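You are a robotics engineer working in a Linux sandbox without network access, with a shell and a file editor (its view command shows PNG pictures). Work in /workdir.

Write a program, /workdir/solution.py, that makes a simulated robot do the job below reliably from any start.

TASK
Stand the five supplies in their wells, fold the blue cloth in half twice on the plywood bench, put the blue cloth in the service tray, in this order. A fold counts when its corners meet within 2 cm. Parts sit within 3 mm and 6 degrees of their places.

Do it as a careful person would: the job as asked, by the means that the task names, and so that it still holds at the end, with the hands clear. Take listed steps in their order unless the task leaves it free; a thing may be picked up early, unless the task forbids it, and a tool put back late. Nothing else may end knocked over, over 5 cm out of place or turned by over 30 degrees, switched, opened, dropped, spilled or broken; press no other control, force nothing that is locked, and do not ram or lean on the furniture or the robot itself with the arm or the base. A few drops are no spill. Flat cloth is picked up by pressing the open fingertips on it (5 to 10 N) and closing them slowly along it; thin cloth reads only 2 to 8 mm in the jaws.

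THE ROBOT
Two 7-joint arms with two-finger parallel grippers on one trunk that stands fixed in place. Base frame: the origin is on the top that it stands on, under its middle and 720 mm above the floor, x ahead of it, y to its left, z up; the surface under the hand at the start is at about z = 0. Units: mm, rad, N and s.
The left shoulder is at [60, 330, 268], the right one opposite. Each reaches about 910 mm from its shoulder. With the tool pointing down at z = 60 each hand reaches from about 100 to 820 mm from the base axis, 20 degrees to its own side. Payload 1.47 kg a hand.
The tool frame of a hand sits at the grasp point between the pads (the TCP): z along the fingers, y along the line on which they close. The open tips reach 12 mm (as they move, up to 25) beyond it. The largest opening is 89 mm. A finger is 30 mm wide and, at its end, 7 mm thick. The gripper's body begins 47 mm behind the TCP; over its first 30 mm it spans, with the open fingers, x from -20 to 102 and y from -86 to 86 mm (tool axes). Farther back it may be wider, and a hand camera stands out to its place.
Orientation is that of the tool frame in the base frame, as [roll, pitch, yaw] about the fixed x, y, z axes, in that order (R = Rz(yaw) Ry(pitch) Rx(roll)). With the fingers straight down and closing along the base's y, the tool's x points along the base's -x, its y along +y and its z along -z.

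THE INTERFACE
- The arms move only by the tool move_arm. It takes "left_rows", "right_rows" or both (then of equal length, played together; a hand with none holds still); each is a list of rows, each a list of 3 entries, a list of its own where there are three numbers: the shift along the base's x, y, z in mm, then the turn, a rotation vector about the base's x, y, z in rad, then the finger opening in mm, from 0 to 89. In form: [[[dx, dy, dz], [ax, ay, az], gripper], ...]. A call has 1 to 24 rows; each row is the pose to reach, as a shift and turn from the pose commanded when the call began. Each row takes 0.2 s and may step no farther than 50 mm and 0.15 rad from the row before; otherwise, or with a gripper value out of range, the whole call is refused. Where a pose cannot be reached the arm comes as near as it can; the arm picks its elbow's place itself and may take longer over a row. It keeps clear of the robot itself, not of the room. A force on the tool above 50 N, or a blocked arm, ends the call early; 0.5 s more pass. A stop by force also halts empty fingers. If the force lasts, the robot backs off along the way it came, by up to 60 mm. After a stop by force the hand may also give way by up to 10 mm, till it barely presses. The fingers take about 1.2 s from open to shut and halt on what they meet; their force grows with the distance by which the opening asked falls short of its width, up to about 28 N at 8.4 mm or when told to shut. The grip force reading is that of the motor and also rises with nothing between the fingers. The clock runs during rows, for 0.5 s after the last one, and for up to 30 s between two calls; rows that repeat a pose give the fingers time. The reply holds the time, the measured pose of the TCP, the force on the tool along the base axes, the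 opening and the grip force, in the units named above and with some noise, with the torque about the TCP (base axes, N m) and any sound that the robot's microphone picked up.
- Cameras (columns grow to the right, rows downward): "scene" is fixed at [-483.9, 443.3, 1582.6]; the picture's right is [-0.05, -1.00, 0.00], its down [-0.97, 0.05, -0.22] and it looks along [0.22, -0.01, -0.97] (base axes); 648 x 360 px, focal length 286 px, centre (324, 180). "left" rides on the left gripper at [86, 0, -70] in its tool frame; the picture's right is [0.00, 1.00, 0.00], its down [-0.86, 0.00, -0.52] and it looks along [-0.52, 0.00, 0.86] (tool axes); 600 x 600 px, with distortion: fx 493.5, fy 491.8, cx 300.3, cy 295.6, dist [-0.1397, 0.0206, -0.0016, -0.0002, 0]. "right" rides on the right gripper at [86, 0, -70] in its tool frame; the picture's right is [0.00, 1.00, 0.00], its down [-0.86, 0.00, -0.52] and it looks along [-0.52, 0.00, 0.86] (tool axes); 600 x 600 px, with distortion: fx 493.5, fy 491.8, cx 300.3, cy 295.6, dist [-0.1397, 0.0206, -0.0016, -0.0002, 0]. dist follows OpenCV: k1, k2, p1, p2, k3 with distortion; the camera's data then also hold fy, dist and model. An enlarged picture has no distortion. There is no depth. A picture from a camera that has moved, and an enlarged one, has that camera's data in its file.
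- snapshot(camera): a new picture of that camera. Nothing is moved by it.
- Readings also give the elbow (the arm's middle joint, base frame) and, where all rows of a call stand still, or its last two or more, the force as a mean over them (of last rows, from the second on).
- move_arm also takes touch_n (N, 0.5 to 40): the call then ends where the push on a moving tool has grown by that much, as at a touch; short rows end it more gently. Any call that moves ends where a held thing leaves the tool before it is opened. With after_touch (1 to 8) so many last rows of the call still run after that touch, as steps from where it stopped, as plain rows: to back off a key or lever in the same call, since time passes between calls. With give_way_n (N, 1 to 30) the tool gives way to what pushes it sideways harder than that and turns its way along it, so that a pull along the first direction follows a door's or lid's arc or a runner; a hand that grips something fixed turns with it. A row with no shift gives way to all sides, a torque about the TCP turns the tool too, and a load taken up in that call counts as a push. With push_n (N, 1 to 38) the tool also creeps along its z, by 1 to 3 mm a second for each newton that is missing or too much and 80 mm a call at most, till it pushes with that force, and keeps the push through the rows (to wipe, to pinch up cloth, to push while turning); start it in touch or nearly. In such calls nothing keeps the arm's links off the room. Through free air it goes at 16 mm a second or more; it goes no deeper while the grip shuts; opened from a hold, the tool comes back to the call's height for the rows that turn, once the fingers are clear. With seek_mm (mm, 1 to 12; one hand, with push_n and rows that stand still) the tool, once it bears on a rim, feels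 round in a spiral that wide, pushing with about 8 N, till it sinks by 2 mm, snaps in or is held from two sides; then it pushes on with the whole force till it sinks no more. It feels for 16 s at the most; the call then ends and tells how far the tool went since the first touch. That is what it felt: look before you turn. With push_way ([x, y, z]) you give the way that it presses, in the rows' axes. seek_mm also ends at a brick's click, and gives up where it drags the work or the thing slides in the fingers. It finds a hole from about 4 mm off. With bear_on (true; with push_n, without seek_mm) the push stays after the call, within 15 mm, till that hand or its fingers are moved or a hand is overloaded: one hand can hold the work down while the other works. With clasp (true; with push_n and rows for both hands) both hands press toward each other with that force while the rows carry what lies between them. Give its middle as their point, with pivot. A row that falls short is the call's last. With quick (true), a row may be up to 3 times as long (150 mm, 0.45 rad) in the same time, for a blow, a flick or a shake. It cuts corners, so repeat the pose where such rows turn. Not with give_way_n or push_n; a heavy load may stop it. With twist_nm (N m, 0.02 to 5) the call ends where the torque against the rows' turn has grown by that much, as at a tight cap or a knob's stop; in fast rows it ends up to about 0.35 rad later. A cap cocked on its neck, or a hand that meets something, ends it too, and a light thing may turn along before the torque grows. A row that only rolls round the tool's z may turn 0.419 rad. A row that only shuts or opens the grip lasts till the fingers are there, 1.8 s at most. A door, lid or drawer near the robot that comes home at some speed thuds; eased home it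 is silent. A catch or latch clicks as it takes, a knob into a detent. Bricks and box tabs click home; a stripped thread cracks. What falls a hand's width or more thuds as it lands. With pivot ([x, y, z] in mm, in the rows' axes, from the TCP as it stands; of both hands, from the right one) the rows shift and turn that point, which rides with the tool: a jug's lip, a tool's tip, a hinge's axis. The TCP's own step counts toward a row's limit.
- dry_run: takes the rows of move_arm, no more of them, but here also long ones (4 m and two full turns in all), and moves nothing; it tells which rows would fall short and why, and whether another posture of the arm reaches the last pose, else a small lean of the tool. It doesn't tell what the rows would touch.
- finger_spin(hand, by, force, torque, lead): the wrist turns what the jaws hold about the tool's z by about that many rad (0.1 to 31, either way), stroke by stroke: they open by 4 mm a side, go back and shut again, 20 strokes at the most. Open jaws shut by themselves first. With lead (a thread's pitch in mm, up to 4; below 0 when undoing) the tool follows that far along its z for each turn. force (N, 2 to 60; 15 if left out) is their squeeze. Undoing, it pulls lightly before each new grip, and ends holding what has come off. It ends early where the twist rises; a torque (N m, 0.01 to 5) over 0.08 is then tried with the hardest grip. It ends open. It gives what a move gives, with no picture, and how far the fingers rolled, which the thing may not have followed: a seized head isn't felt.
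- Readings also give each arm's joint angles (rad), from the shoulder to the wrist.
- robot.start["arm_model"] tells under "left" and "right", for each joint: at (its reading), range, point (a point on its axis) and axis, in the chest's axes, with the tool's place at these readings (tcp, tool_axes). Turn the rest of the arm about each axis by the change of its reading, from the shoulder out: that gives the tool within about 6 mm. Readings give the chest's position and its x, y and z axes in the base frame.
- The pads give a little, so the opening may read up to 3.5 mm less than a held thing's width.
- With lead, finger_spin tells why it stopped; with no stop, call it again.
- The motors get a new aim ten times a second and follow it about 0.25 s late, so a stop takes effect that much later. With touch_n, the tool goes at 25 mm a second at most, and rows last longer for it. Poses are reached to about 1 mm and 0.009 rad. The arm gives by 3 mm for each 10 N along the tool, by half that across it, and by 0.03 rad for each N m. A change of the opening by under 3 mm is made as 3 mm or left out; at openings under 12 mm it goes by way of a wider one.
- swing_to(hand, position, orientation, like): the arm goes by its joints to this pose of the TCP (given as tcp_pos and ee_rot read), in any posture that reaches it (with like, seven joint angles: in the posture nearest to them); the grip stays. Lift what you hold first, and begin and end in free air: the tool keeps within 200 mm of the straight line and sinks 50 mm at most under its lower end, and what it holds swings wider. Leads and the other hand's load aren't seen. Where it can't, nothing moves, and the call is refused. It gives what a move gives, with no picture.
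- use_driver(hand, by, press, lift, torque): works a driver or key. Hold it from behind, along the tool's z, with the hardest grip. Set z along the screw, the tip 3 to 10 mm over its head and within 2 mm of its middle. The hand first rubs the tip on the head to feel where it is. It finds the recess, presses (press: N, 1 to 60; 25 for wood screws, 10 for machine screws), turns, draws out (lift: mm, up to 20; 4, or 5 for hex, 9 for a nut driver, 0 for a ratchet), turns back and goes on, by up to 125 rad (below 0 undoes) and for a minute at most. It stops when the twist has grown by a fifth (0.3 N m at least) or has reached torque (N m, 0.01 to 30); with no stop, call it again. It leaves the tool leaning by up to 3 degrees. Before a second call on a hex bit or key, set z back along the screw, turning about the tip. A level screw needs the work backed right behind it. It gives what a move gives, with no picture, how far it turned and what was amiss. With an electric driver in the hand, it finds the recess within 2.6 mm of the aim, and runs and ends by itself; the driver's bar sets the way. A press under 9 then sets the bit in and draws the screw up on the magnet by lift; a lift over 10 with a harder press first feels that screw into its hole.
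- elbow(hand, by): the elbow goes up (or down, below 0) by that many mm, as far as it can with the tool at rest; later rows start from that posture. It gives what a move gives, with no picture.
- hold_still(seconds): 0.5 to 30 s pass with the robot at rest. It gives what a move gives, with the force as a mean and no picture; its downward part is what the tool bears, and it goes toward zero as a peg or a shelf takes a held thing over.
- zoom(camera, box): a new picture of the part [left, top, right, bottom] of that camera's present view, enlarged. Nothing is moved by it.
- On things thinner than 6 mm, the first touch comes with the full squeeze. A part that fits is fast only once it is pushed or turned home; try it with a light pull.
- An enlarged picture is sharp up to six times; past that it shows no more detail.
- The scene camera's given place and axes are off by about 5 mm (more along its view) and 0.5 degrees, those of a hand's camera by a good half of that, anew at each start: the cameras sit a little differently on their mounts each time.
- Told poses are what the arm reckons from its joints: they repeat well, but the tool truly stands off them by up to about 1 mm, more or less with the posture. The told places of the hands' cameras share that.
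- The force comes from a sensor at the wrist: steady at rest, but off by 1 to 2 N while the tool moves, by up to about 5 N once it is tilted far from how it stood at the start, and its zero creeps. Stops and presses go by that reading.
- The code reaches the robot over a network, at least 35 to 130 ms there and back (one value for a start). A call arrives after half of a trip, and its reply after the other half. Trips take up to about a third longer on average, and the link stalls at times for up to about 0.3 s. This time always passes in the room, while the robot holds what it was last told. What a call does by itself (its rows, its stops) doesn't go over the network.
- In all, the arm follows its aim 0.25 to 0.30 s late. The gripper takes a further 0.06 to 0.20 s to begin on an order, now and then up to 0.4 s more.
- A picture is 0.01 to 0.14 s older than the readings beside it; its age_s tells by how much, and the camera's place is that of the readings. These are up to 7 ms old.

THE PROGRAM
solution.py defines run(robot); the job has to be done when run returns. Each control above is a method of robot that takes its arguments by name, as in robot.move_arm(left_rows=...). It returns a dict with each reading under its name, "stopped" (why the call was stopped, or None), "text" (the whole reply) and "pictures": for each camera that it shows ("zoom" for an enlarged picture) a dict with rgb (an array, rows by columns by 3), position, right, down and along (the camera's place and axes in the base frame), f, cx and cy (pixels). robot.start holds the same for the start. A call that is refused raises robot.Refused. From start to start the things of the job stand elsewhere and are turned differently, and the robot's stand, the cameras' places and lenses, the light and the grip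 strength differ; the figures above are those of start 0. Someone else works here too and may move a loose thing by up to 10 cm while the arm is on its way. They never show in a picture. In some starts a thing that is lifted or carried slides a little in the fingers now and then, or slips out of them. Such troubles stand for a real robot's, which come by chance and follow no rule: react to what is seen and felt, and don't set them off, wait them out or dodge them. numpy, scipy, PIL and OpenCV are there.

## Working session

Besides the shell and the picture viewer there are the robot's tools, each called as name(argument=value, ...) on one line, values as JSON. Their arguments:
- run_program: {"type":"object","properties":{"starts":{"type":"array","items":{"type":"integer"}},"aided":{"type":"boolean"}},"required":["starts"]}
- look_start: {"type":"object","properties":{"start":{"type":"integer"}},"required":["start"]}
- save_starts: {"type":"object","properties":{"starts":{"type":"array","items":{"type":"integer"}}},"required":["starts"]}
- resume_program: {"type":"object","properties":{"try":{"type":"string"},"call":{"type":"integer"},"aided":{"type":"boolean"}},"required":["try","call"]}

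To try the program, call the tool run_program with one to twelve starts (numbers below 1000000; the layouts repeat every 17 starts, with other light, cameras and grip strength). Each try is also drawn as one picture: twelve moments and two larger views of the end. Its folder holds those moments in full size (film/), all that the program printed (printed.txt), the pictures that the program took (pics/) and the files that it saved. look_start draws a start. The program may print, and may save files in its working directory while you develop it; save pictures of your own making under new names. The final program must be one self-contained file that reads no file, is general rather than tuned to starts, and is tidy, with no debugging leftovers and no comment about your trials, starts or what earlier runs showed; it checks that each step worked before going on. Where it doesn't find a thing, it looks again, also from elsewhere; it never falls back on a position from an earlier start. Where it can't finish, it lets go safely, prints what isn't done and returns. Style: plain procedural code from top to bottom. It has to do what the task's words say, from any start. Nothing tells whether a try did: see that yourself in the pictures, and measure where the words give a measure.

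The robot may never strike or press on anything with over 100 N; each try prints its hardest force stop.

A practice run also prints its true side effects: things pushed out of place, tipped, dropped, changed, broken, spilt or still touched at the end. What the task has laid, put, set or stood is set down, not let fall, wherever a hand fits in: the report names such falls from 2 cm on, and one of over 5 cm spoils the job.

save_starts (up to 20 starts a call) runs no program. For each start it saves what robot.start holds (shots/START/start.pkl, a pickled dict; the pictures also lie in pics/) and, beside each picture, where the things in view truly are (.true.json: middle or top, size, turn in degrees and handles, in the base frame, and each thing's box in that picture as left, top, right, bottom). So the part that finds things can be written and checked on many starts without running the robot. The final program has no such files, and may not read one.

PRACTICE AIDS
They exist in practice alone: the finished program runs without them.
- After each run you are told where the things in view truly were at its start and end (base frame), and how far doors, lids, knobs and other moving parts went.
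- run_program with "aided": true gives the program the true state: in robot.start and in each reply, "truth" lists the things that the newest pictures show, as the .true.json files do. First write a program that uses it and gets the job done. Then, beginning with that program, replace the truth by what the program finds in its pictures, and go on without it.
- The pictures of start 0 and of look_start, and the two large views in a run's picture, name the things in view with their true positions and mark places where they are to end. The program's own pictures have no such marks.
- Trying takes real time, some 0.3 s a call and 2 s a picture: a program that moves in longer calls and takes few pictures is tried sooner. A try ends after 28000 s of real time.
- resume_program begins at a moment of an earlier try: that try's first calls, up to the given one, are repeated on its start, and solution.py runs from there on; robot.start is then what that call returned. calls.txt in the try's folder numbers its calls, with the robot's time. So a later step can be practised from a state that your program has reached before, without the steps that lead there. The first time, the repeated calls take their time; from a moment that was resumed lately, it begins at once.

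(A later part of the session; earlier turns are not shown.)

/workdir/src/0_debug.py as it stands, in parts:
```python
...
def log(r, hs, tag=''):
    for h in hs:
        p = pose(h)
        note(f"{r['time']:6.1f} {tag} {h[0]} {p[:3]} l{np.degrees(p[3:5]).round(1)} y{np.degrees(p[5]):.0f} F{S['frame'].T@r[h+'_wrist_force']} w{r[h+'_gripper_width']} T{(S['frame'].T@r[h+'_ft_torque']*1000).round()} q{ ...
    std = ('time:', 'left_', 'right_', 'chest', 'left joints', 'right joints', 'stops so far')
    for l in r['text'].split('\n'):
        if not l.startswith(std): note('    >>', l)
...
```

run_program(starts=[0,1,2,3,4,5,6,7,8,9,10,15], aided=true)

```text
start 0: the program ran to its end; ended at 326 s after 166 calls; force stops 0; side effects: none; picture: runs/071_start0/film.png
truly, at the start (base frame, mm): contact spray can middle [162.0, -55.0, 62.0], turned 104.0 degrees; flux bottle middle [249.0, 13.0, 47.0], turned -58.0 degrees; solder tube middle [131.0, 18.0, 47.0], turned -116.0 degrees; paste jar middle [175.0, 136.0, 36.0], turned -151.0 degrees; blue cloth middle [616.0, -557.0, 20.0], its own corners [[680.0, -662.0, 4.0], [686.0, -559.0, 2.0], [576.0, -476.0, 1.0], [577.0, -641.0, 5.0]], 24% lying open; plywood bench top [134.0, -219.0, 0.0], turned 135.0 degrees; service tray top [370.0, -153.0, 4.0], turned 135.0 degrees; service tray middle [346.0, -177.0, 15.0], turned 135.0 degrees; supplies mat middle [203.0, 25.0, 6.0], turned 136.0 degrees
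truly, at the end (base frame, mm): contact spray can middle [162.0, -55.0, 62.0], turned 104.0 degrees; flux bottle middle [249.0, 13.0, 47.0], turned -58.0 degrees; solder tube middle [131.0, 18.0, 47.0], turned -116.0 degrees; glue tube middle [242.0, 77.0, 42.0], turned 148.0 degrees; blue cloth middle [355.0, -143.0, 22.0], its own corners [[281.0, -121.0, 19.0], [481.0, -162.0, 18.0], [479.0, -159.0, 8.0], [310.0, -81.0, 25.0]], 21% lying open; plywood bench top [134.0, -219.0, 0.0], turned 135.0 degrees; service tray top [370.0, -153.0, 4.0], turned 135.0 degrees; service tray middle [346.0, -177.0, 15.0], turned 135.0 degrees; supplies mat middle [203.0, 25.0, 6.0], turned 136.0 degrees
done

start 1: the program ran to its end; ended at 417 s after 164 calls; force stops 0; side effects: screen cloth is still touched; picture: runs/071_start1/film.png
truly, at the start (base frame, mm): contact spray can middle [99.0, 173.0, 62.0], turned 23.0 degrees; flux bottle middle [139.0, 110.0, 47.0], turned 151.0 degrees; glue tube middle [10.0, 170.0, 10.0], turned 43.0 degrees; paste jar middle [194.0, 144.0, 36.0], turned -33.0 degrees; blue cloth middle [483.0, -496.0, 21.0], its own corners [[532.0, -598.0, 8.0], [554.0, -506.0, 1.0], [461.0, -427.0, 1.0], [420.0, -587.0, 9.0]], 22% lying open; plywood bench top [64.0, -148.0, 0.0], turned 135.0 degrees; service tray top [300.0, -82.0, 4.0], turned 135.0 degrees; service tray middle [276.0, -106.0, 15.0], turned 135.0 degrees; supplies mat middle [134.0, 106.0, 6.0], turned 135.0 degrees
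truly, at the end (base frame, mm): contact spray can middle [99.0, 173.0, 62.0], turned 23.0 degrees; flux bottle middle [139.0, 110.0, 47.0], turned 151.0 degrees; glue tube middle [10.0, 170.0, 10.0], turned 43.0 degrees; paste jar middle [194.0, 144.0, 36.0], turned -33.0 degrees; blue cloth middle [506.0, -242.0, 7.0], its own corners [[561.0, -196.0, 3.0], [406.0, -423.0, 20.0], [577.0, -178.0, 1.0], [624.0, -69.0, -16.0]], 51% lying open; plywood bench top [64.0, -148.0, 0.0], turned 135.0 degrees; service tray top [300.0, -82.0, 4.0], turned 135.0 degrees; service tray middle [276.0, -106.0, 15.0], turned 135.0 degrees
late

start 2: the program ran to its end; ended at 268 s after 130 calls; force stops 0; side effects: none; picture: runs/071_start2/film.png
truly, at the start (base frame, mm): contact spray can middle [147.0, -28.0, 62.0], turned -109.0 degrees; flux bottle middle [65.0, 171.0, 16.0], turned 45.0 degrees; solder tube middle [249.0, 184.0, 12.0], turned -36.0 degrees; glue tube middle [120.0, 214.0, 10.0], turned 40.0 degrees; paste jar middle [124.0, 49.0, 36.0], turned 52.0 degrees; blue cloth middle [532.0, -486.0, 24.0], its own corners [[607.0, -559.0, 3.0], [600.0, -480.0, 1.0], [505.0, -403.0, 2.0], [486.0, -577.0, 1.0]], 19% lying open; plywood bench top [99.0, -184.0, 0.0], turned 135.0 degrees; service tray top [335.0, -117.0, 4.0], turned 135.0 degrees; service tray middle [311.0, -141.0, 15.0], turned 135.0 degrees; supplies mat middle [170.0, 71.0, 6.0], turned 135.0 degrees
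truly, at the end (base frame, mm): contact spray can middle [147.0, -28.0, 62.0], turned -109.0 degrees; flux bottle middle [65.0, 171.0, 16.0], turned 45.0 degrees; solder tube middle [249.0, 184.0, 12.0], turned -36.0 degrees; glue tube middle [120.0, 214.0, 10.0], turned 40.0 degrees; paste jar middle [124.0, 49.0, 36.0], turned 52.0 degrees; blue cloth middle [339.0, -119.0, 11.0], its own corners [[442.0, -124.0, 5.0], [421.0, -121.0, 43.0], [439.0, -119.0, 21.0], [447.0, -121.0, 22.0]], 24% lying open; plywood bench top [99.0, -184.0, 0.0], turned 135.0 degrees; service tray top [335.0, -117.0, 4.0], turned 135.0 degrees; service tray middle [311.0, -141.0, 15.0], turned 135.0 degrees; supplies mat middle [170.0, 71.0, 6.0], turned 135.0 degrees
done

start 3: the program ran to its end; ended at 280 s after 137 calls; force stops 0; side effects: none; picture: runs/071_start3/film.png
truly, at the start (base frame, mm): contact spray can middle [182.0, -20.0, 62.0], turned 41.0 degrees; flux bottle middle [325.0, 113.0, 16.0], turned 134.0 degrees; paste jar middle [181.0, 157.0, 36.0], turned 10.0 degrees; blue cloth middle [650.0, -525.0, 22.0], its own corners [[656.0, -648.0, 17.0], [724.0, -587.0, 17.0], [642.0, -451.0, 2.0], [537.0, -532.0, 1.0]], 21% lying open; plywood bench top [134.0, -219.0, 0.0], turned 135.0 degrees; service tray top [370.0, -153.0, 4.0], turned 135.0 degrees; service tray middle [346.0, -177.0, 15.0], turned 135.0 degrees; supplies mat middle [184.0, 44.0, 6.0], turned 134.0 degrees
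truly, at the end (base frame, mm): contact spray can middle [182.0, -20.0, 62.0], turned 41.0 degrees; flux bottle middle [325.0, 113.0, 16.0], turned 134.0 degrees; solder tube middle [167.0, 37.0, 47.0], turned -2.0 degrees; glue tube middle [190.0, 77.0, 42.0], turned 97.0 degrees; blue cloth middle [371.0, -180.0, 13.0], its own corners [[428.0, -255.0, 54.0], [462.0, -142.0, 11.0], [456.0, -171.0, 14.0], [482.0, -153.0, 16.0]], 29% lying open; plywood bench top [134.0, -219.0, 0.0], turned 135.0 degrees; service tray top [370.0, -153.0, 4.0], turned 135.0 degrees; service tray middle [346.0, -177.0, 15.0], turned 135.0 degrees; supplies mat middle [184.0, 44.0, 6.0], turned 134.0 degrees
done

start 4: the program ran to its end; ended at 343 s after 183 calls; force stops 0; side effects: none; picture: runs/071_start4/film.png
truly, at the start (base frame, mm): contact spray can middle [235.0, 30.0, 62.0], turned 41.0 degrees; flux bottle middle [128.0, -6.0, 47.0], turned 164.0 degrees; solder tube middle [314.0, 61.0, 47.0], turned -116.0 degrees; glue tube middle [131.0, -85.0, 10.0], turned 129.0 degrees; blue cloth middle [640.0, -556.0, 21.0], its own corners [[640.0, -674.0, 1.0], [713.0, -604.0, 1.0], [637.0, -485.0, 1.0], [590.0, -624.0, 6.0]], 21% lying open; plywood bench top [134.0, -219.0, 0.0], turned 135.0 degrees; service tray top [370.0, -153.0, 4.0], turned 135.0 degrees; service tray middle [346.0, -177.0, 15.0], turned 135.0 degrees; supplies mat middle [176.0, 69.0, 6.0], turned 131.0 degrees
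truly, at the end (base frame, mm): contact spray can middle [235.0, 30.0, 62.0], turned 41.0 degrees; flux bottle middle [128.0, -6.0, 47.0], turned 164.0 degrees; solder tube middle [314.0, 61.0, 47.0], turned -116.0 degrees; glue tube middle [131.0, -85.0, 10.0], turned 129.0 degrees; paste jar middle [188.0, 87.0, 36.0], turned 138.0 degrees; blue cloth middle [373.0, -149.0, 11.0], its own corners [[461.0, -164.0, 5.0], [488.0, -144.0, 18.0], [483.0, -148.0, 5.0], [476.0, -149.0, 9.0]], 24% lying open; plywood bench top [134.0, -219.0, 0.0], turned 135.0 degrees; service tray top [370.0, -152.0, 4.0], turned 135.0 degrees; service tray middle [346.0, -176.0, 15.0], turned 135.0 degrees; supplies mat middle [176.0, 69.0, 6.0], turned 131.0 degrees
done

start 5: the program ran to its end; ended at 296 s after 147 calls; force stops 0; side effects: none; picture: runs/071_start5/film.png
truly, at the start (base frame, mm): contact spray can middle [87.0, -57.0, 19.0], turned 140.0 degrees; flux bottle middle [132.0, 176.0, 47.0], turned 153.0 degrees; paste jar middle [249.0, 142.0, 36.0], turned -78.0 degrees; blue cloth middle [589.0, -484.0, 22.0], its own corners [[658.0, -576.0, 10.0], [662.0, -492.0, 1.0], [576.0, -359.0, 2.0], [535.0, -576.0, 1.0]], 23% lying open; plywood bench top [99.0, -184.0, 0.0], turned 135.0 degrees; service tray top [335.0, -117.0, 4.0], turned 135.0 degrees; service tray middle [311.0, -141.0, 15.0], turned 135.0 degrees; supplies mat middle [183.0, 85.0, 6.0], turned 141.0 degrees
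truly, at the end (base frame, mm): contact spray can middle [87.0, -57.0, 19.0], turned 140.0 degrees; flux bottle middle [132.0, 176.0, 47.0], turned 153.0 degrees; solder tube middle [138.0, 104.0, 47.0], turned 10.0 degrees; glue tube middle [192.0, 38.0, 42.0], turned -47.0 degrees; paste jar middle [249.0, 142.0, 36.0], turned -78.0 degrees; blue cloth middle [323.0, -111.0, 11.0], its own corners [[435.0, -119.0, 5.0], [429.0, -122.0, 20.0], [433.0, -126.0, 21.0], [436.0, -104.0, 7.0]], 25% lying open; plywood bench top [99.0, -184.0, 0.0], turned 135.0 degrees; service tray top [335.0, -117.0, 4.0], turned 135.0 degrees; service tray middle [311.0, -141.0, 15.0], turned 135.0 degrees; supplies mat middle [183.0, 85.0, 6.0], turned 141.0 degrees
done

start 6: the program ran to its end; ended at 302 s after 156 calls; force stops 0; side effects: none; picture: runs/071_start6/film.png
truly, at the start (base frame, mm): contact spray can middle [184.0, 59.0, 62.0], turned 41.0 degrees; flux bottle middle [196.0, -39.0, 47.0], turned -137.0 degrees; solder tube middle [183.0, 159.0, 47.0], turned -149.0 degrees; glue tube middle [263.0, 112.0, 42.0], turned -81.0 degrees; paste jar middle [240.0, 6.0, 36.0], turned -123.0 degrees; blue cloth middle [583.0, -537.0, 22.0], its own corners [[600.0, -658.0, 1.0], [649.0, -555.0, 1.0], [581.0, -459.0, 1.0], [526.0, -615.0, 2.0]], 22% lying open; service tray top [370.0, -153.0, 4.0], turned 135.0 degrees; service tray middle [346.0, -177.0, 15.0], turned 135.0 degrees; supplies mat middle [198.0, 42.0, 6.0], turned 134.0 degrees
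truly, at the end (base frame, mm): contact spray can middle [184.0, 59.0, 62.0], turned 41.0 degrees; flux bottle middle [196.0, -39.0, 47.0], turned -137.0 degrees; solder tube middle [183.0, 159.0, 47.0], turned -149.0 degrees; glue tube middle [263.0, 112.0, 42.0], turned -81.0 degrees; paste jar middle [240.0, 6.0, 36.0], turned -123.0 degrees; blue cloth middle [379.0, -151.0, 12.0], its own corners [[470.0, -160.0, 5.0], [461.0, -170.0, 39.0], [473.0, -165.0, 24.0], [484.0, -155.0, 13.0]], 23% lying open; plywood bench top [134.0, -219.0, 0.0], turned 135.0 degrees; service tray top [370.0, -153.0, 4.0], turned 135.0 degrees; service tray middle [346.0, -177.0, 15.0], turned 135.0 degrees; supplies mat middle [198.0, 42.0, 6.0], turned 134.0 degrees
done

start 7: the program ran to its end; ended at 386 s after 183 calls; force stops 0; side effects: screen cloth is still touched; picture: runs/071_start7/film.png
truly, at the start (base frame, mm): contact spray can middle [141.0, -39.0, 62.0], turned -34.0 degrees; flux bottle middle [105.0, 116.0, 47.0], turned -11.0 degrees; solder tube middle [122.0, 40.0, 47.0], turned 132.0 degrees; glue tube middle [243.0, 185.0, 10.0], turned -52.0 degrees; paste jar middle [233.0, 48.0, 36.0], turned 19.0 degrees; blue cloth middle [528.0, -497.0, 20.0], its own corners [[628.0, -580.0, 9.0], [605.0, -502.0, 1.0], [489.0, -401.0, 1.0], [509.0, -562.0, 26.0]], 24% lying open; plywood bench top [99.0, -184.0, 0.0], turned 135.0 degrees; service tray top [335.0, -117.0, 4.0], turned 135.0 degrees; service tray middle [311.0, -141.0, 15.0], turned 135.0 degrees; supplies mat middle [163.0, 76.0, 6.0], turned 132.0 degrees
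truly, at the end (base frame, mm): contact spray can middle [141.0, -39.0, 62.0], turned -34.0 degrees; flux bottle middle [105.0, 116.0, 47.0], turned -11.0 degrees; solder tube middle [122.0, 40.0, 47.0], turned 132.0 degrees; glue tube middle [243.0, 185.0, 10.0], turned -52.0 degrees; paste jar middle [233.0, 48.0, 36.0], turned 19.0 degrees; blue cloth middle [545.0, -357.0, 7.0], its own corners [[668.0, -226.0, 1.0], [601.0, -529.0, 1.0], [383.0, -327.0, 4.0], [415.0, -328.0, 14.0]], 50% lying open; plywood bench top [99.0, -184.0, 0.0], turned 135.0 degrees; service tray top [334.0, -117.0, 4.0], turned 135.0 degrees; service tray middle [310.0, -141.0, 15.0], turned 135.0 degrees; radio front middle [329.0, -350.0, -337.0], turned 135.0 degrees; speaker ring middle [240.0, -240.0, -343.0], turned 135.0 degrees
late

start 8: the program ran to its end; ended at 293 s after 151 calls; force stops 0; side effects: none; picture: runs/071_start8/film.png
truly, at the start (base frame, mm): contact spray can middle [76.0, 152.0, 19.0], turned -132.0 degrees; flux bottle middle [118.0, 45.0, 47.0], turned 135.0 degrees; solder tube middle [151.0, -103.0, 12.0], turned 139.0 degrees; glue tube middle [312.0, 3.0, 42.0], turned -110.0 degrees; paste jar middle [273.0, 175.0, 22.0], turned -47.0 degrees; blue cloth middle [590.0, -598.0, 21.0], its own corners [[658.0, -687.0, 8.0], [667.0, -590.0, 1.0], [561.0, -501.0, 1.0], [540.0, -690.0, 1.0]], 20% lying open; plywood bench top [134.0, -219.0, 0.0], turned 135.0 degrees; service tray top [370.0, -153.0, 4.0], turned 135.0 degrees; service tray middle [346.0, -177.0, 15.0], turned 135.0 degrees; supplies mat middle [205.0, 35.0, 6.0], turned 135.0 degrees
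truly, at the end (base frame, mm): contact spray can middle [76.0, 152.0, 19.0], turned -132.0 degrees; flux bottle middle [118.0, 45.0, 47.0], turned 135.0 degrees; solder tube middle [151.0, -103.0, 12.0], turned 139.0 degrees; glue tube middle [312.0, 3.0, 42.0], turned -110.0 degrees; paste jar middle [273.0, 175.0, 22.0], turned -47.0 degrees; blue cloth middle [374.0, -152.0, 11.0], its own corners [[462.0, -158.0, 5.0], [489.0, -156.0, 20.0], [466.0, -149.0, 8.0], [466.0, -150.0, 6.0]], 24% lying open; plywood bench top [134.0, -219.0, 0.0], turned 135.0 degrees; service tray top [370.0, -153.0, 4.0], turned 135.0 degrees; service tray middle [346.0, -177.0, 15.0], turned 135.0 degrees; supplies mat middle [205.0, 35.0, 6.0], turned 135.0 degrees
done

start 9: the program ran to its end; ended at 322 s after 157 calls; force stops 0; side effects: none; picture: runs/071_start9/film.png
truly, at the start (base frame, mm): contact spray can middle [290.0, 58.0, 62.0], turned -96.0 degrees; flux bottle middle [159.0, -37.0, 47.0], turned -71.0 degrees; solder tube middle [236.0, 121.0, 47.0], turned -118.0 degrees; glue tube middle [118.0, 16.0, 42.0], turned 119.0 degrees; paste jar middle [198.0, 58.0, 36.0], turned 125.0 degrees; blue cloth middle [648.0, -522.0, 22.0], its own corners [[683.0, -641.0, 5.0], [724.0, -525.0, 1.0], [661.0, -422.0, 1.0], [553.0, -574.0, 1.0]], 21% lying open; service tray top [370.0, -153.0, 4.0], turned 135.0 degrees; service tray middle [346.0, -177.0, 15.0], turned 135.0 degrees; supplies mat middle [203.0, 56.0, 6.0], turned 124.0 degrees
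truly, at the end (base frame, mm): contact spray can middle [290.0, 58.0, 62.0], turned -96.0 degrees; flux bottle middle [159.0, -37.0, 47.0], turned -71.0 degrees; solder tube middle [236.0, 121.0, 47.0], turned -118.0 degrees; glue tube middle [118.0, 16.0, 42.0], turned 119.0 degrees; paste jar middle [198.0, 58.0, 36.0], turned 125.0 degrees; blue cloth middle [366.0, -157.0, 13.0], its own corners [[466.0, -160.0, 6.0], [479.0, -159.0, 18.0], [472.0, -167.0, 5.0], [469.0, -146.0, 7.0]], 24% lying open; service tray top [370.0, -153.0, 4.0], turned 135.0 degrees; service tray middle [346.0, -177.0, 15.0], turned 135.0 degrees; supplies mat middle [203.0, 56.0, 6.0], turned 124.0 degrees
done

start 10: the program ran to its end; ended at 431 s after 175 calls; force stops 0; side effects: screen cloth is still touched; picture: runs/071_start10/film.png
truly, at the start (base frame, mm): contact spray can middle [208.0, 76.0, 62.0], turned 38.0 degrees; flux bottle middle [143.0, 117.0, 47.0], turned -117.0 degrees; solder tube middle [121.0, -48.0, 12.0], turned 123.0 degrees; paste jar middle [297.0, 72.0, 36.0], turned -89.0 degrees; blue cloth middle [633.0, -511.0, 19.0], its own corners [[647.0, -644.0, 1.0], [702.0, -546.0, 2.0], [656.0, -405.0, 1.0], [554.0, -566.0, 1.0]], 27% lying open; plywood bench top [134.0, -219.0, 0.0], turned 135.0 degrees; service tray top [370.0, -153.0, 4.0], turned 135.0 degrees; service tray middle [346.0, -177.0, 15.0], turned 135.0 degrees; supplies mat middle [210.0, 62.0, 6.0], turned 123.0 degrees
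truly, at the end (base frame, mm): paste jar middle [297.0, 72.0, 36.0], turned -89.0 degrees; blue cloth middle [526.0, -453.0, 12.0], its own corners [[656.0, -521.0, 9.0], [462.0, -355.0, 1.0], [672.0, -542.0, 6.0], [427.0, -361.0, 2.0]], 24% lying open; plywood bench top [134.0, -219.0, 0.0], turned 135.0 degrees; service tray top [370.0, -153.0, 4.0], turned 135.0 degrees; service tray middle [346.0, -177.0, 15.0], turned 135.0 degrees
late

start 15: the program ran to its end; ended at 425 s after 184 calls; force stops 0; side effects: screen cloth is still touched; picture: runs/071_start15/film.png
truly, at the start (base frame, mm): contact spray can middle [216.0, 65.0, 62.0], turned -113.0 degrees; flux bottle middle [114.0, 159.0, 47.0], turned 14.0 degrees; solder tube middle [125.0, 67.0, 47.0], turned 105.0 degrees; glue tube middle [171.0, 123.0, 42.0], turned 141.0 degrees; paste jar middle [237.0, 149.0, 36.0], turned 62.0 degrees; blue cloth middle [558.0, -431.0, 22.0], its own corners [[617.0, -528.0, 10.0], [620.0, -424.0, 1.0], [548.0, -343.0, 1.0], [523.0, -533.0, 2.0]], 20% lying open; plywood bench top [134.0, -149.0, 0.0], turned 135.0 degrees; service tray top [371.0, -82.0, 4.0], turned 135.0 degrees; service tray middle [346.0, -106.0, 15.0], turned 135.0 degrees; supplies mat middle [197.0, 119.0, 6.0], turned 135.0 degrees
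truly, at the end (base frame, mm): solder tube middle [125.0, 67.0, 47.0], turned 105.0 degrees; blue cloth middle [636.0, -376.0, 6.0], its own corners [[615.0, -533.0, 11.0], [844.0, -347.0, 19.0], [640.0, -517.0, 10.0], [443.0, -297.0, 0.0]], 45% lying open; plywood bench top [134.0, -149.0, 0.0], turned 135.0 degrees; service tray top [371.0, -82.0, 4.0], turned 135.0 degrees; service tray middle [346.0, -106.0, 15.0], turned 135.0 degrees
late
```

```bash
cd /workdir && cat > dev/dig.sh <<'E'
#!/bin/bash
# dig.sh run : digest of the cloth log
for r in "$@"; do echo "== $r"; grep -E "CLOTH|note|>>|refused" runs/$r/log.txt | grep -vE "CLOTH (trail|bare|placed|laid)|>> *(The|the) (picture|pictures)" | awk '{k=$1 $2 $3} k!=p || $1=="note" {print} {p=k}' | sed 's/, /,/g; s/^ *//; s/^note //; s/^CLOTH/C/' | cut -c1-${W:-135}; done
E
chmod +x dev/dig.sh; dev/dig.sh 071_start{0,1,2,3}
```

```text
== 071_start0
C bench 25 [[949,13,4],[880,90,2],[744,71,1],[861,-45,5]] [103,138,165,105,213,136] 0.24 63.0
spread? 190 0.65 0.22 0.53 -0.1 0.06 16 51
pinched right 4.2
pinched left 2.7
span 375 390 2.3 3.4
C wide 95 [[959,201,15],[665,293,22],[542,336,1],[665,53,1]] [308,132,308,329,438,241] 0.51 28.0
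spread? 337 0.44 0.49 0.12 -0.0 -0.0 29 207
pinched right 2.7
span 279 277 2.3 2.3
C wide 132 [[896,334,5],[569,325,12],[572,43,1],[875,8,4]] [328,282,305,327,436,441] 0.88 26.0
spread? 333 0.01 0.87 0.97 -0.02 0.05 6 1
C bench 139 [[896,334,5],[569,325,12],[567,33,1],[875,8,4]] [328,293,309,327,446,441] 0.89 27.0
spread? 333 0.01 0.89 0.97 0.01 0.05 6 1
bare left 0.0 2.7
bare right 0.0 1.9
ahead left [529. 290.] [529. 288.] 0.1
C ahead 168 [[861,154,136],[537,148,140],[530,286,4],[862,282,7]] [324,194,332,182,381,375] 0.54 144.0
ahead right [859. 285.] [858.1 284.1] 0.9
C ahead 168 [[861,154,136],[537,148,140],[530,286,4],[862,282,7]] [324,194,332,182,381,375] 0.54 145.0
C strip 183 [[861,291,5],[537,286,8],[528,296,3],[861,296,4]] [323,15,333,5,332,324] 0.5 19.0
sides strip [340. 164. 339. 164.] [5,0,1,2] 56216
C turned 200 [[693,-18,5],[682,303,8],[692,313,3],[698,-19,5]] [321,16,332,5,332,322] 0.5 18.0
sides turned [164. 340. 165. 339.] [1,1,2,5] 56114
bare left 0.0 8.4
bare right 0.84 3.4
C turned 226 [[695,-9,5],[692,322,8],[689,324,6],[700,-10,5]] [331,5,334,5,333,332] 0.5 18.0
sides turned [163. 332. 166. 339.] [1,1,7,5] 55670
bare left 0.0 4.2
bare right 0.06 10.3
C turned 252 [[697,-6,5],[695,325,9],[692,327,7],[702,-6,4]] [330,4,334,5,333,331] 0.49 17.0
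sides turned [160. 328. 165. 339.] [1,0,7,4] 55245
bare left 0.0 3.4
bare right 0.0 4.2
ahead left [515. 299.] [514.6 298.2] 0.5
C ahead 279 [[684,288,4],[687,139,151],[684,139,143],[671,299,3]] [209,8,213,17,204,218] 0.28 154.0
ahead right [681. 292.] [681.  303.1] 11.1
C ahead 279 [[684,288,4],[687,139,151],[685,139,143],[671,299,3]] [209,8,213,17,204,218] 0.28 154.0
C square 293 [[681,305,1],[680,299,20],[681,293,2],[669,317,3]] [20,19,26,17,11,27] 0.25 27.0
sides square [169. 162. 175. 171.] [9,2,0,1] 28308
bare left 0.0 9.5
bare right 0.33 11.0
C tray 326 [[284,113,19],[455,226,18],[451,226,8],[276,162,25]] [204,11,187,50,202,189] 0.21 69.0
== 071_start1
C bench 25 [[799,-47,8],[750,34,1],[628,24,1],[712,-118,9]] [95,122,165,113,185,157] 0.22 60.0
spread? 160 0.02 0.21 0.68 -0.15 -0.31 12 35
pinched right 3.2
pinched left 2.8
span 374 389 2.8 3.2
C wide 106 [[605,79,1],[499,333,1],[620,93,4],[880,198,27]] [275,269,281,300,20,405] 0.46 41.0
spread? 343 -0.05 0.45 0.26 -0.43 -0.45 10 88
pinched right 3.6
pinched right 4.1
pinched right 4.1
pinched right 4.1
span 256 254 2.8 4.1
C wide 203 [[756,28,8],[487,43,3],[748,42,16],[755,322,27]] [269,261,280,295,19,388] 0.43 30.0
spread? 288 -0.01 0.43 0 0.0 0.0 186 5
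pinched right 4.1
pinched right 3.6
pinched right 3.6
pinched right 3.6
span 257 255 2.8 3.2
C wide 288 [[719,8,8],[489,47,8],[740,16,4],[777,284,27]] [233,252,272,282,22,373] 0.41 32.0
spread? 285 -0.13 0.4 0 0.0 0.0 180 3
C bench 296 [[719,8,8],[490,47,8],[740,16,4],[777,284,27]] [232,252,272,282,22,372] 0.42 30.0
spread? 289 -0.14 0.41 0 -0.0 -0.0 184 3
pinched right 8.4
pinched left 0.0
pinched left 0.0
C bench 380 [[718,193,1],[417,328,4],[669,202,5],[573,-88,1]] [329,281,306,316,50,445] 0.52 23.0
spread? 329 -0.42 0.52 0.98 -0.19 0.01 3 1
pinched right 2.0
== 071_start2
C bench 25 [[824,34,3],[764,85,1],[642,72,2],[752,-64,1]] [79,122,175,122,186,150] 0.19 68.0
spread? 192 -0.19 0.18 0.67 -0.18 0.18 11 36
pinched right 3.9
pinched left 3.7
span 326 341 3.9 3.9
C wide 93 [[862,231,2],[669,216,1],[496,350,1],[587,74,9]] [194,219,291,317,385,165] 0.49 40.0
spread? 303 0.38 0.48 0.19 0.0 0.0 27 149
pinched right 2.1
span 255 253 3.9 2.1
C wide 129 [[837,327,1],[505,335,11],[513,54,1],[808,51,8]] [332,282,294,278,423,415] 0.82 30.0
spread? 332 -0.03 0.81 0.9 -0.03 0.06 2 1
C bench 139 [[837,327,1],[505,335,11],[526,21,18],[808,51,8]] [332,315,283,278,436,415] 0.85 22.0
spread? 332 -0.03 0.85 0.9 -0.05 0.06 2 1
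bare left 0.0 2.3
bare right 0.0 2.8
ahead left [473. 284.] [471.9 286.6] 2.6
C ahead 166 [[812,148,134],[489,139,139],[475,279,1],[803,286,4]] [323,197,328,189,385,372] 0.53 145.0
ahead right [800. 287.] [800.7 286.5] 0.6
C ahead 166 [[812,148,134],[489,139,139],[475,279,1],[803,286,4]] [323,197,328,189,385,372] 0.53 145.0
C strip 179 [[805,284,2],[479,281,14],[473,293,1],[803,298,4]] [326,19,330,14,332,324] 0.51 17.0
sides strip [336. 167. 339. 163.] [4,2,1,2] 56114
C turned 195 [[636,-19,2],[630,305,14],[642,313,1],[650,-15,5]] [324,19,328,15,332,320] 0.5 17.0
sides turned [167. 340. 163. 334.] [1,1,1,4] 56090
bare left 0.0 5.5
bare right 0.0 4.4
ahead left [483. 304.] [482.3 305.4] 1.6
C ahead 221 [[652,296,8],[626,127,145],[628,160,122],[648,296,12]] [218,40,176,6,179,216] 0.28 145.0
ahead right [646. 303.] [648.1 301.2] 1.1
C ahead 221 [[652,296,8],[626,127,145],[628,160,122],[648,296,12]] [218,40,176,6,179,216] 0.28 145.0
C square 234 [[655,305,1],[631,293,28],[636,306,4],[651,306,4]] [38,27,16,5,19,34] 0.25 28.0
sides square [168. 167. 176. 165.] [0,1,2,2] 28234
bare left 0.0 6.0
bare right 0.02 10.3
C tray 268 [[400,225,5],[383,212,43],[395,226,21],[402,231,22]] [44,28,8,18,17,33] 0.24 43.0
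== 071_start3
C bench 23 [[922,6,17],[927,97,17],[773,135,2],[756,4,1]] [91,160,133,167,198,196] 0.21 71.0
spread? 207 -0.08 0.2 0.16 -0.23 0.18 59 61
pinched right 3.9
pinched left 2.8
span 323 338 2.8 3.9
C wide 90 [[911,238,1],[748,109,1],[540,354,14],[636,182,1]] [208,321,197,282,389,134] 0.35 43.0
spread? 343 -0.37 0.33 0.84 0.07 0.47 28 2
pinched right 3.6
pinched right 2.8
span 273 271 2.8 2.8
C wide 146 [[927,301,1],[866,-1,1],[552,54,7],[595,348,1]] [307,319,297,335,449,441] 0.92 18.0
spread? 337 -0.14 0.91 0.95 -0.08 0.06 4 2
C bench 154 [[927,301,1],[867,-1,1],[545,39,5],[595,348,1]] [308,324,313,335,463,442] 0.94 18.0
spread? 337 -0.14 0.93 0.94 -0.03 0.06 4 2
bare left 0.0 2.8
bare right 0.0 2.5
ahead left [524. 298.] [525.  297.1] 1.0
C ahead 179 [[859,156,129],[857,284,8],[526,288,5],[535,146,137]] [176,331,194,324,379,373] 0.54 146.0
ahead right [855. 290.] [856.2 286.4] 0.6
C ahead 179 [[858,156,129],[857,284,8],[526,288,5],[535,146,137]] [177,331,194,323,379,373] 0.54 146.0
C strip 194 [[855,293,3],[860,297,3],[525,308,1],[530,293,4]] [6,335,17,325,331,330] 0.5 17.0
sides strip [339. 168. 340. 165.] [4,2,1,1] 56422
C turned 210 [[698,-11,4],[701,-16,3],[689,316,1],[675,310,4]] [6,332,16,321,327,326] 0.51 17.0
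sides turned [168. 341. 166. 337.] [1,1,3,5] 56362
bare left 0.0 3.9
bare right 0.28 3.1
ahead left [522. 317.] [521.5 315.9] 0.5
C ahead 234 [[694,294,4],[677,306,1],[682,156,118],[677,151,148]] [22,190,31,204,179,214] 0.28 148.0
ahead right [692. 298.] [693.9 310.5] 12.6
C ahead 234 [[694,294,4],[677,306,1],[682,156,118],[677,151,148]] [22,190,31,204,179,214] 0.28 148.0
C square 248 [[697,306,6],[679,320,1],[684,288,9],[683,320,16]] [23,33,33,21,23,16] 0.26 24.0
sides square [174. 167. 176. 170.] [11,4,3,0] 29110
bare left 0.0 11.2
bare right 0.22 7.6
C tray 280 [[483,122,54],[427,226,11],[443,202,14],[449,233,16]] [126,30,32,122,97,23] 0.29 54.0
```

```bash
cd /workdir && sed -i 's/awk .{k=$1 $2 $3} k!=p || $1=="note" {print} {p=k}./awk '"'"'$1!="CLOTH" {print; next} {k=$2 $3} k!=p {print} {p=k}'"'"'/' dev/dig.sh && dev/dig.sh 071_start{4,5,6,8,9} | grep -v "^spread?"
```

```text
== 071_start4
C bench 24 [[929,-24,1],[931,77,1],[793,107,1],[858,-24,6]] [101,141,147,71,189,125] 0.21 64.0
pinched right 3.6
pinched left 2.3
span 345 360 2.3 3.6
C wide 96 [[938,231,5],[728,99,1],[545,346,0],[682,76,1]] [247,307,303,299,409,52] 0.5 40.0
pinched right 2.3
span 273 271 2.1 2.1
C wide 131 [[933,291,4],[604,351,1],[573,54,0],[839,-9,1]] [334,298,273,314,430,430] 0.88 27.0
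C bench 138 [[933,291,4],[604,351,1],[560,48,1],[839,-9,1]] [334,306,285,314,445,430] 0.89 27.0
bare left 0.0 2.7
bare right 0.0 2.3
ahead left [526. 285.] [522.  288.5] 5.3
C ahead 164 [[858,158,136],[531,145,134],[526,284,1],[857,281,1]] [327,193,331,183,380,378] 0.55 145.0
ahead right [854. 283.] [858.7 279.6] 1.7
C strip 178 [[855,286,3],[526,283,3],[526,301,1],[858,286,1]] [329,18,332,3,329,332] 0.5 18.0
sides strip [337. 167. 339. 159.] [2,4,1,1] 56174
C turned 194 [[699,-13,3],[673,311,3],[691,313,1],[699,-16,1]] [325,18,329,3,326,328] 0.5 18.0
sides turned [167. 340. 159. 334.] [3,1,2,2] 56091
bare left 0.0 4.0
bare right 0.91 6.3
C turned 219 [[696,-8,3],[689,320,11],[690,322,1],[696,-11,1]] [329,10,334,3,331,332] 0.5 18.0
sides turned [166. 335. 159. 336.] [2,1,2,2] 55564
bare left 0.0 5.2
bare right 0.0 5.2
ahead left [525. 301.] [524.  302.9] 2.1
C ahead 243 [[694,290,3],[675,160,150],[682,159,142],[687,293,3]] [197,11,193,9,191,199] 0.29 150.0
ahead right [693. 291.] [693.8 294.1] 3.2
C square 256 [[694,300,1],[686,304,18],[684,300,5],[687,303,3]] [19,14,5,9,11,15] 0.26 23.0
sides square [169. 166. 175. 167.] [4,3,2,1] 28399
bare left 0.71 4.4
bare right 0.95 10.7
C square 283 [[697,297,2],[691,299,26],[689,301,12],[689,301,9]] [25,14,3,12,13,17] 0.25 28.0
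sides square [163. 161. 176. 166.] [0,2,2,1] 27792
bare left 0.0 7.1
bare right 0.5 10.1
C square 309 [[689,299,3],[694,296,37],[689,301,18],[682,301,10]] [34,20,11,11,15,30] 0.23 38.0
sides square [166. 152. 175. 165.] [1,4,1,1] 26972
bare left 0.0 4.8
bare right 0.0 4.8
C tray 343 [[442,210,5],[447,243,18],[446,237,5],[442,231,9]] [36,14,8,22,27,16] 0.24 27.0
== 071_start5
C bench 24 [[873,58,10],[816,120,1],[661,153,2],[786,-29,1]] [85,158,221,123,232,152] 0.23 64.0
pinched right 3.6
pinched left 2.9
span 368 383 2.9 3.6
C wide 94 [[907,222,2],[624,138,2],[506,349,1],[624,66,8]] [294,242,307,323,420,72] 0.46 32.0
pinched right 0.0
pinched right 1.1
pinched right 2.1
span 273 271 2.9 2.1
C wide 161 [[872,310,8],[542,356,8],[523,63,1],[832,21,3]] [333,293,312,292,428,442] 0.88 26.0
C bench 169 [[872,310,8],[542,356,8],[508,45,1],[833,21,2]] [333,312,326,292,451,443] 0.92 25.0
bare left 0.0 2.5
bare right 0.0 2.9
ahead left [502. 313.] [499.2 313.9] 3.0
C ahead 194 [[803,144,146],[475,139,137],[501,313,3],[829,286,1]] [328,221,329,204,375,406] 0.56 156.0
ahead right [829. 286.] [832.1 285. ] 2.1
C strip 207 [[825,296,18],[499,308,7],[501,316,4],[831,299,1]] [326,9,330,18,325,332] 0.51 22.0
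sides strip [336. 166. 339. 164.] [2,2,1,1] 56202
C turned 224 [[646,-8,17],[631,317,8],[640,315,4],[649,-13,1]] [325,10,328,17,323,330] 0.51 21.0
sides turned [167. 340. 164. 333.] [2,1,4,2] 56156
bare left 0.0 4.8
bare right 0.0 2.1
ahead left [479. 315.] [478.7 309.9] 0.7
C ahead 250 [[648,296,1],[618,156,139],[619,163,132],[629,308,4]] [199,10,194,23,189,204] 0.29 147.0
ahead right [649. 295.] [649.6 308.7] 13.0
C square 263 [[646,339,3],[627,329,8],[640,336,12],[626,350,4]] [22,15,22,23,12,22] 0.27 23.0
sides square [172. 166. 177. 181.] [16,1,4,1] 29774
bare left 0.0 7.2
bare right 0.05 4.4
C tray 296 [[392,223,5],[390,217,20],[395,217,21],[382,235,7]] [16,6,26,15,18,23] 0.25 33.0
== 071_start6
C bench 24 [[890,-41,1],[851,66,1],[735,86,1],[807,-63,2]] [114,118,165,86,200,137] 0.22 69.0
pinched right 3.2
pinched left 2.9
span 349 364 2.9 3.2
C wide 88 [[940,215,11],[689,83,1],[546,344,1],[675,100,1]] [284,297,275,290,415,22] 0.42 34.0
>> stopped in row 1 (right hand): the held thing left the tool; the commanded pose is now the measured one
pinched right 0.0
pinched right 2.4
span 267 265 2.9 2.4
C wide 138 [[915,310,4],[597,341,13],[578,47,1],[862,-4,1]] [320,294,289,318,427,435] 0.92 25.0
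C bench 145 [[915,310,4],[597,341,13],[549,25,5],[863,-4,1]] [320,319,315,318,464,436] 0.96 13.0
bare left 0.0 2.4
bare right 0.0 2.9
ahead left [528. 285.] [527.8 284.2] 0.3
C ahead 174 [[850,158,134],[553,139,139],[546,284,1],[846,281,19]] [298,201,300,168,355,347] 0.52 144.0
ahead right [846. 293.] [852.9 290.2] 4.5
C strip 188 [[849,293,6],[547,273,14],[544,287,1],[848,302,16]] [302,19,304,14,304,302] 0.49 20.0
sides strip [330. 166. 320. 163.] [2,9,1,2] 54208
C turned 204 [[690,-10,6],[677,289,13],[690,291,1],[699,-8,16]] [299,18,300,14,301,298] 0.49 19.0
sides turned [166. 323. 160. 326.] [8,2,0,2] 54114
bare left 0.0 3.2
bare right 1.0 2.9
C turned 230 [[714,30,6],[675,313,15],[680,336,1],[724,33,16]] [286,28,307,14,308,284] 0.48 20.0
sides turned [164. 310. 165. 325.] [2,0,1,1] 52615
bare left 0.0 6.4
bare right 0.01 3.2
ahead left [498. 289.] [498.1 282.4] 0.4
C ahead 255 [[663,300,1],[682,124,137],[686,156,120],[670,291,1]] [223,36,181,11,188,216] 0.27 159.0
ahead right [660. 301.] [664.4 304.1] 5.3
C square 269 [[665,303,1],[663,279,25],[666,288,6],[672,296,1]] [34,22,11,10,15,31] 0.25 33.0
sides square [170. 154. 173. 165.] [7,1,1,7] 27146
bare left 0.0 7.2
bare right 0.13 6.4
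C tray 302 [[445,219,5],[446,206,39],[451,218,24],[452,233,13]] [37,20,18,17,20,38] 0.23 51.0
== 071_start8
C bench 24 [[951,-21,8],[889,54,1],[751,42,1],[870,-106,1]] [98,138,190,118,210,162] 0.2 61.0
pinched right 2.8
pinched left 2.4
span 360 375 2.4 2.8
C wide 93 [[944,216,12],[675,82,1],[549,329,3],[659,54,2]] [301,277,296,328,411,32] 0.46 29.0
pinched right 2.0
span 275 273 2.4 2.0
C wide 130 [[875,331,1],[542,321,5],[581,42,1],[876,22,2]] [334,282,296,309,413,449] 0.85 27.0
C bench 138 [[875,331,1],[542,322,5],[581,30,1],[877,23,2]] [333,294,296,308,421,449] 0.87 27.0
bare left 0.0 2.4
bare right 0.0 2.4
ahead left [521. 275.] [519.7 278.6] 3.5
C ahead 165 [[857,146,136],[531,146,139],[525,276,1],[855,284,1]] [326,189,330,193,382,378] 0.54 147.0
ahead right [854. 283.] [855.1 283.2] 1.1
C strip 177 [[852,286,3],[528,283,5],[525,286,1],[855,295,1]] [325,6,330,9,327,328] 0.5 18.0
sides strip [334. 164. 339. 163.] [0,5,1,1] 55792
C turned 194 [[694,-21,3],[687,305,5],[691,308,1],[704,-22,1]] [326,6,330,10,328,328] 0.5 17.0
sides turned [164. 340. 165. 335.] [5,2,1,1] 55968
bare left 0.0 4.4
bare right 0.0 4.4
ahead left [530. 305.] [529.5 305.2] 0.5
C ahead 220 [[701,293,4],[685,144,138],[678,144,130],[693,296,10]] [202,11,194,10,197,199] 0.28 147.0
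ahead right [700. 295.] [702.1 299.1] 4.6
C square 234 [[701,307,3],[699,301,8],[689,308,6],[694,310,6]] [8,13,6,8,13,11] 0.26 20.0
sides square [167. 163. 177. 165.] [5,2,1,2] 27950
bare left 0.0 5.2
bare right 1.0 5.2
C square 260 [[699,310,1],[704,310,15],[689,307,2],[684,309,3]] [15,20,5,15,10,24] 0.25 25.0
sides square [165. 159. 176. 160.] [4,1,1,1] 27392
bare left 0.0 11.6
bare right 0.0 7.2
C tray 293 [[438,215,5],[456,235,20],[435,224,8],[436,223,6]] [31,27,2,9,10,28] 0.24 30.0
== 071_start9
C bench 25 [[936,30,5],[883,141,1],[766,169,1],[797,-15,1]] [123,121,186,146,220,178] 0.21 63.0
pinched right 4.0
pinched left 2.0
span 353 368 2.3 4.0
C wide 97 [[943,226,4],[701,199,2],[555,346,0],[670,80,10]] [243,207,290,310,406,124] 0.39 39.0
pinched right 0.7
pinched right 2.9
span 261 259 2.3 2.9
C wide 154 [[907,324,1],[576,348,4],[574,58,0],[861,7,2]] [332,290,292,320,426,445] 0.89 28.0
C bench 162 [[907,324,1],[576,348,4],[561,35,1],[861,6,2]] [332,313,301,321,450,446] 0.9 21.0
bare left 0.0 2.3
bare right 0.0 2.0
ahead left [521. 272.] [519.9 275. ] 2.9
C ahead 190 [[856,152,137],[534,148,134],[523,271,4],[853,280,1]] [322,179,330,187,378,370] 0.52 147.0
ahead right [851. 281.] [853.1 282. ] 2.3
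C strip 205 [[850,290,3],[527,274,5],[522,283,4],[853,293,1]] [324,10,331,4,328,327] 0.5 17.0
sides strip [335. 167. 340. 165.] [1,3,2,1] 56438
C turned 222 [[701,-13,3],[678,309,5],[688,315,4],[704,-16,1]] [323,11,331,4,328,326] 0.5 17.0
sides turned [166. 341. 166. 335.] [2,1,1,2] 56518
bare left 0.0 4.3
bare right 0.67 4.3
C turned 248 [[699,-6,3],[686,322,7],[682,322,2],[703,-10,1]] [329,7,333,5,329,333] 0.5 16.0
sides turned [160. 332. 166. 333.] [2,2,1,2] 55448
bare left 0.0 4.3
bare right 0.37 4.0
ahead left [523. 306.] [522.2 303.1] 0.2
C ahead 275 [[692,295,6],[682,155,145],[684,160,136],[680,305,6]] [198,10,195,16,188,205] 0.28 149.0
ahead right [691. 299.] [694.1 307.4] 8.9
C square 288 [[691,317,2],[689,311,5],[689,311,3],[681,329,4]] [7,2,19,15,7,19] 0.26 21.0
sides square [178. 165. 174. 175.] [15,4,0,2] 29356
bare left 0.0 3.6
bare right 0.0 7.9
C tray 322 [[443,216,6],[451,226,18],[452,216,5],[435,228,7]] [18,17,21,14,9,20] 0.24 30.0
```

```bash
cd /workdir && dev/dig.sh 071_start{7,10,15}
```

```text
== 071_start7
C bench 24 [[854,34,9],[783,73,1],[629,62,1],[757,-37,26]] [82,154,164,122,227,116] 0.24 64.0
spread? 264 -0.28 0.23 0.33 -0.08 0.38 50 29
pinched right 2.7
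pinched left 2.4
span 377 392 2.4 2.7
C wide 95 [[905,181,1],[593,59,1],[503,346,3],[626,73,4]] [335,301,299,300,435,36] 0.52 26.0
spread? 323 0.13 0.51 0.16 -0.22 -0.31 10 138
pinched right 2.7
span 267 265 2.4 1.7
C wide 132 [[827,335,1],[820,6,1],[520,58,2],[494,331,1]] [329,304,274,334,414,460] 0.9 27.0
spread? 336 0.01 0.9 1.0 -0.0 0.05 1 3
C bench 141 [[827,335,1],[820,6,1],[523,33,8],[494,331,1]] [329,298,299,334,429,460] 0.92 28.0
spread? 335 0.01 0.93 1.0 0.0 0.05 1 3
bare left 0.0 2.7
bare right 0.0 2.7
ahead left [473. 289.] [471.2 288.2] 1.8
C ahead 170 [[805,141,136],[808,288,5],[482,283,10],[481,147,132]] [197,325,183,324,374,378] 0.55 148.0
ahead right [804. 293.] [805.4 289.8] 0.6
C strip 184 [[804,278,7],[810,291,6],[479,295,4],[479,293,6]] [15,332,3,325,326,331] 0.51 17.0
sides strip [341. 165. 342. 164.] [1,6,2,2] 56703
C turned 200 [[634,-16,7],[648,-22,5],[637,308,4],[635,307,6]] [15,330,3,323,324,329] 0.5 17.0
sides turned [166. 344. 164. 339.] [6,2,1,1] 56810
bare left 0.0 2.0
bare right 0.62 4.1
C turned 226 [[641,-7,6],[652,-13,5],[640,319,3],[624,319,4]] [13,332,16,326,326,333] 0.49 25.0
sides turned [161. 334. 163. 333.] [4,1,2,0] 55232
bare left 0.13 2.7
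bare right 0.0 9.2
C turned 250 [[641,-5,6],[653,-11,5],[641,321,1],[634,322,5]] [13,332,8,327,326,333] 0.49 19.0
sides turned [161. 338. 163. 334.] [3,2,1,1] 55591
bare left 0.0 8.2
bare right 0.0 4.1
ahead left [490. 315.] [490.7 312. ] 0.7
C ahead 277 [[663,290,11],[649,304,1],[634,152,140],[621,140,143]] [22,207,18,204,191,219] 0.28 156.0
C bench 288 [[660,264,11],[645,277,1],[659,72,5],[645,79,6]] [22,206,16,186,192,198] 0.39 24.0
spread? 171 0.06 0.39 0.93 0.03 0.04 0 14
pinched right 2.7
pinched left 4.4
span 298 313 4.1 2.7
C wide 350 [[697,121,14],[727,133,1],[482,351,1],[513,343,15]] [35,329,35,288,315,300] 0.33 34.0
spread? 317 -0.5 0.31 0.86 0.3 0.34 33 9
pinched right 2.4
span 261 259 4.1 2.4
== 071_start10
C bench 24 [[913,2,1],[882,110,2],[750,177,1],[792,-8,1]] [112,148,191,121,239,149] 0.27 65.0
spread? 176 0.61 0.26 0.53 0.25 0.25 12 76
pinched right 2.7
pinched left 6.8
span 348 363 6.8 2.7
C wide 90 [[665,80,1],[552,323,10],[661,66,1],[926,196,1]] [268,280,295,285,15,395] 0.46 34.0
spread? 315 0.43 0.45 0.17 0.0 0.0 19 196
pinched right 4.2
pinched right 4.9
pinched right 4.2
pinched right 4.6
span 270 268 7.2 4.6
C wide 178 [[845,29,10],[588,48,1],[861,13,18],[879,284,1]] [258,276,272,257,24,374] 0.42 31.0
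spread? 298 -0.05 0.41 0.41 -0.0 -0.0 172 6
pinched right 4.2
pinched right 4.6
pinched right 4.2
pinched right 4.2
span 274 272 2.7 4.2
C wide 269 [[844,36,10],[583,45,6],[866,22,15],[860,317,1]] [261,285,295,281,27,388] 0.43 29.0
spread? 317 0.43 0.42 0.34 0.41 0.48 87 6
C bench 277 [[844,36,10],[576,33,1],[866,22,15],[860,317,1]] [268,291,295,281,27,402] 0.44 29.0
spread? 288 0.07 0.42 0.09 0.12 0.15 159 5
pinched right 4.2
pinched left 2.7
span 236 251 2.3 3.4
C wide 340 [[796,255,16],[569,366,1],[821,248,17],[539,351,3]] [254,279,301,275,26,34] 0.23 50.0
spread? 242 0.3 0.22 0.19 0.0 0.0 5 137
pinched right 4.9
pinched right 6.8
pinched right 6.8
pinched right 6.1
span 245 243 2.3 4.9
== 071_start15
C bench 23 [[810,63,10],[738,139,1],[630,145,1],[747,-7,2]] [104,108,192,94,198,146] 0.2 67.0
spread? 205 -0.39 0.19 0.41 0.27 0.38 1 38
pinched right 3.4
pinched left 2.3
span 375 390 2.3 3.4
C wide 89 [[913,248,12],[629,155,1],[501,400,0],[619,129,1]] [299,276,295,317,439,27] 0.44 30.0
spread? 431 -0.34 0.43 0.44 -0.44 0.01 10 3
pinched right 2.7
span 257 255 2.3 1.9
C wide 127 [[856,381,4],[531,380,16],[518,110,0],[820,59,10]] [325,271,306,324,434,432] 0.92 22.0
spread? 334 -0.05 0.92 0.93 0.01 0.06 11 0
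C bench 135 [[856,381,4],[531,380,16],[502,88,4],[820,59,10]] [325,294,319,325,460,432] 0.95 17.0
spread? 334 -0.05 0.95 0.94 -0.02 0.06 11 0
swing refused [536.1 386.7 145.6   0.2  -0.    3.1  33. ] it found no way there; nothing moved
>> left hand out of reach,approached as far as the arm can: row 8 (row 8: the arm would meet the other arm; short by 23.0 mm and 0.0 ra
bare left 0.0 2.3
bare right 0.0 2.7
>> left hand out of reach,approached as far as the arm can: row 7 (row 7: the arm would meet the other arm; short by 12.0 mm and 0.0 ra
>> right hand out of reach,approached as far as the arm can: row 3 (row 3: the arm would meet the other arm; short by 31.0 mm and 0.07 
ahead left [489. 427.] [489.7 427.1] 0.7
C ahead 158 [[806,214,140],[505,187,149],[490,385,1],[812,337,1]] [303,248,326,186,386,373] 0.63 149.0
ahead right [819. 384.] [822.4 380.5] 1.5
>> left hand out of reach,approached as far as the arm can: row 3 (row 3: the arm would meet the other arm; short by 4.0 mm and 0.0 rad
C strip 172 [[823,392,6],[506,423,22],[486,409,1],[812,342,1]] [319,32,332,51,337,317] 0.45 22.0
sides strip [343. 152. 338. 135.] [0,2,2,0] 49428
C bench 174 [[823,392,6],[506,423,22],[486,409,1],[812,342,1]] [319,32,332,51,337,317] 0.45 22.0
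spread? 342 -0.15 0.44 0.98 -0.05 -0.02 1 0
pinched right 2.7
pinched left 2.7
span 423 438 2.7 1.9
C wide 245 [[628,113,1],[897,269,18],[637,125,3],[500,388,1]] [312,298,297,303,15,415] 0.47 23.0
spread? 365 0.0 0.46 0.21 -0.4 -0.29 5 119
pinched right 4.2
pinched right 4.2
pinched right 4.6
pinched right 4.2
span 279 277 2.7 4.2
C wide 336 [[826,72,13],[824,379,21],[824,95,2],[522,102,0]] [307,285,303,306,25,411] 0.47 25.0
spread? 225 0.14 0.46 0.11 0.49 0.19 111 11
pinched right 4.6
pinched right 4.2
pinched right 4.9
pinched right 4.6
span 280 278 1.9 4.2
```

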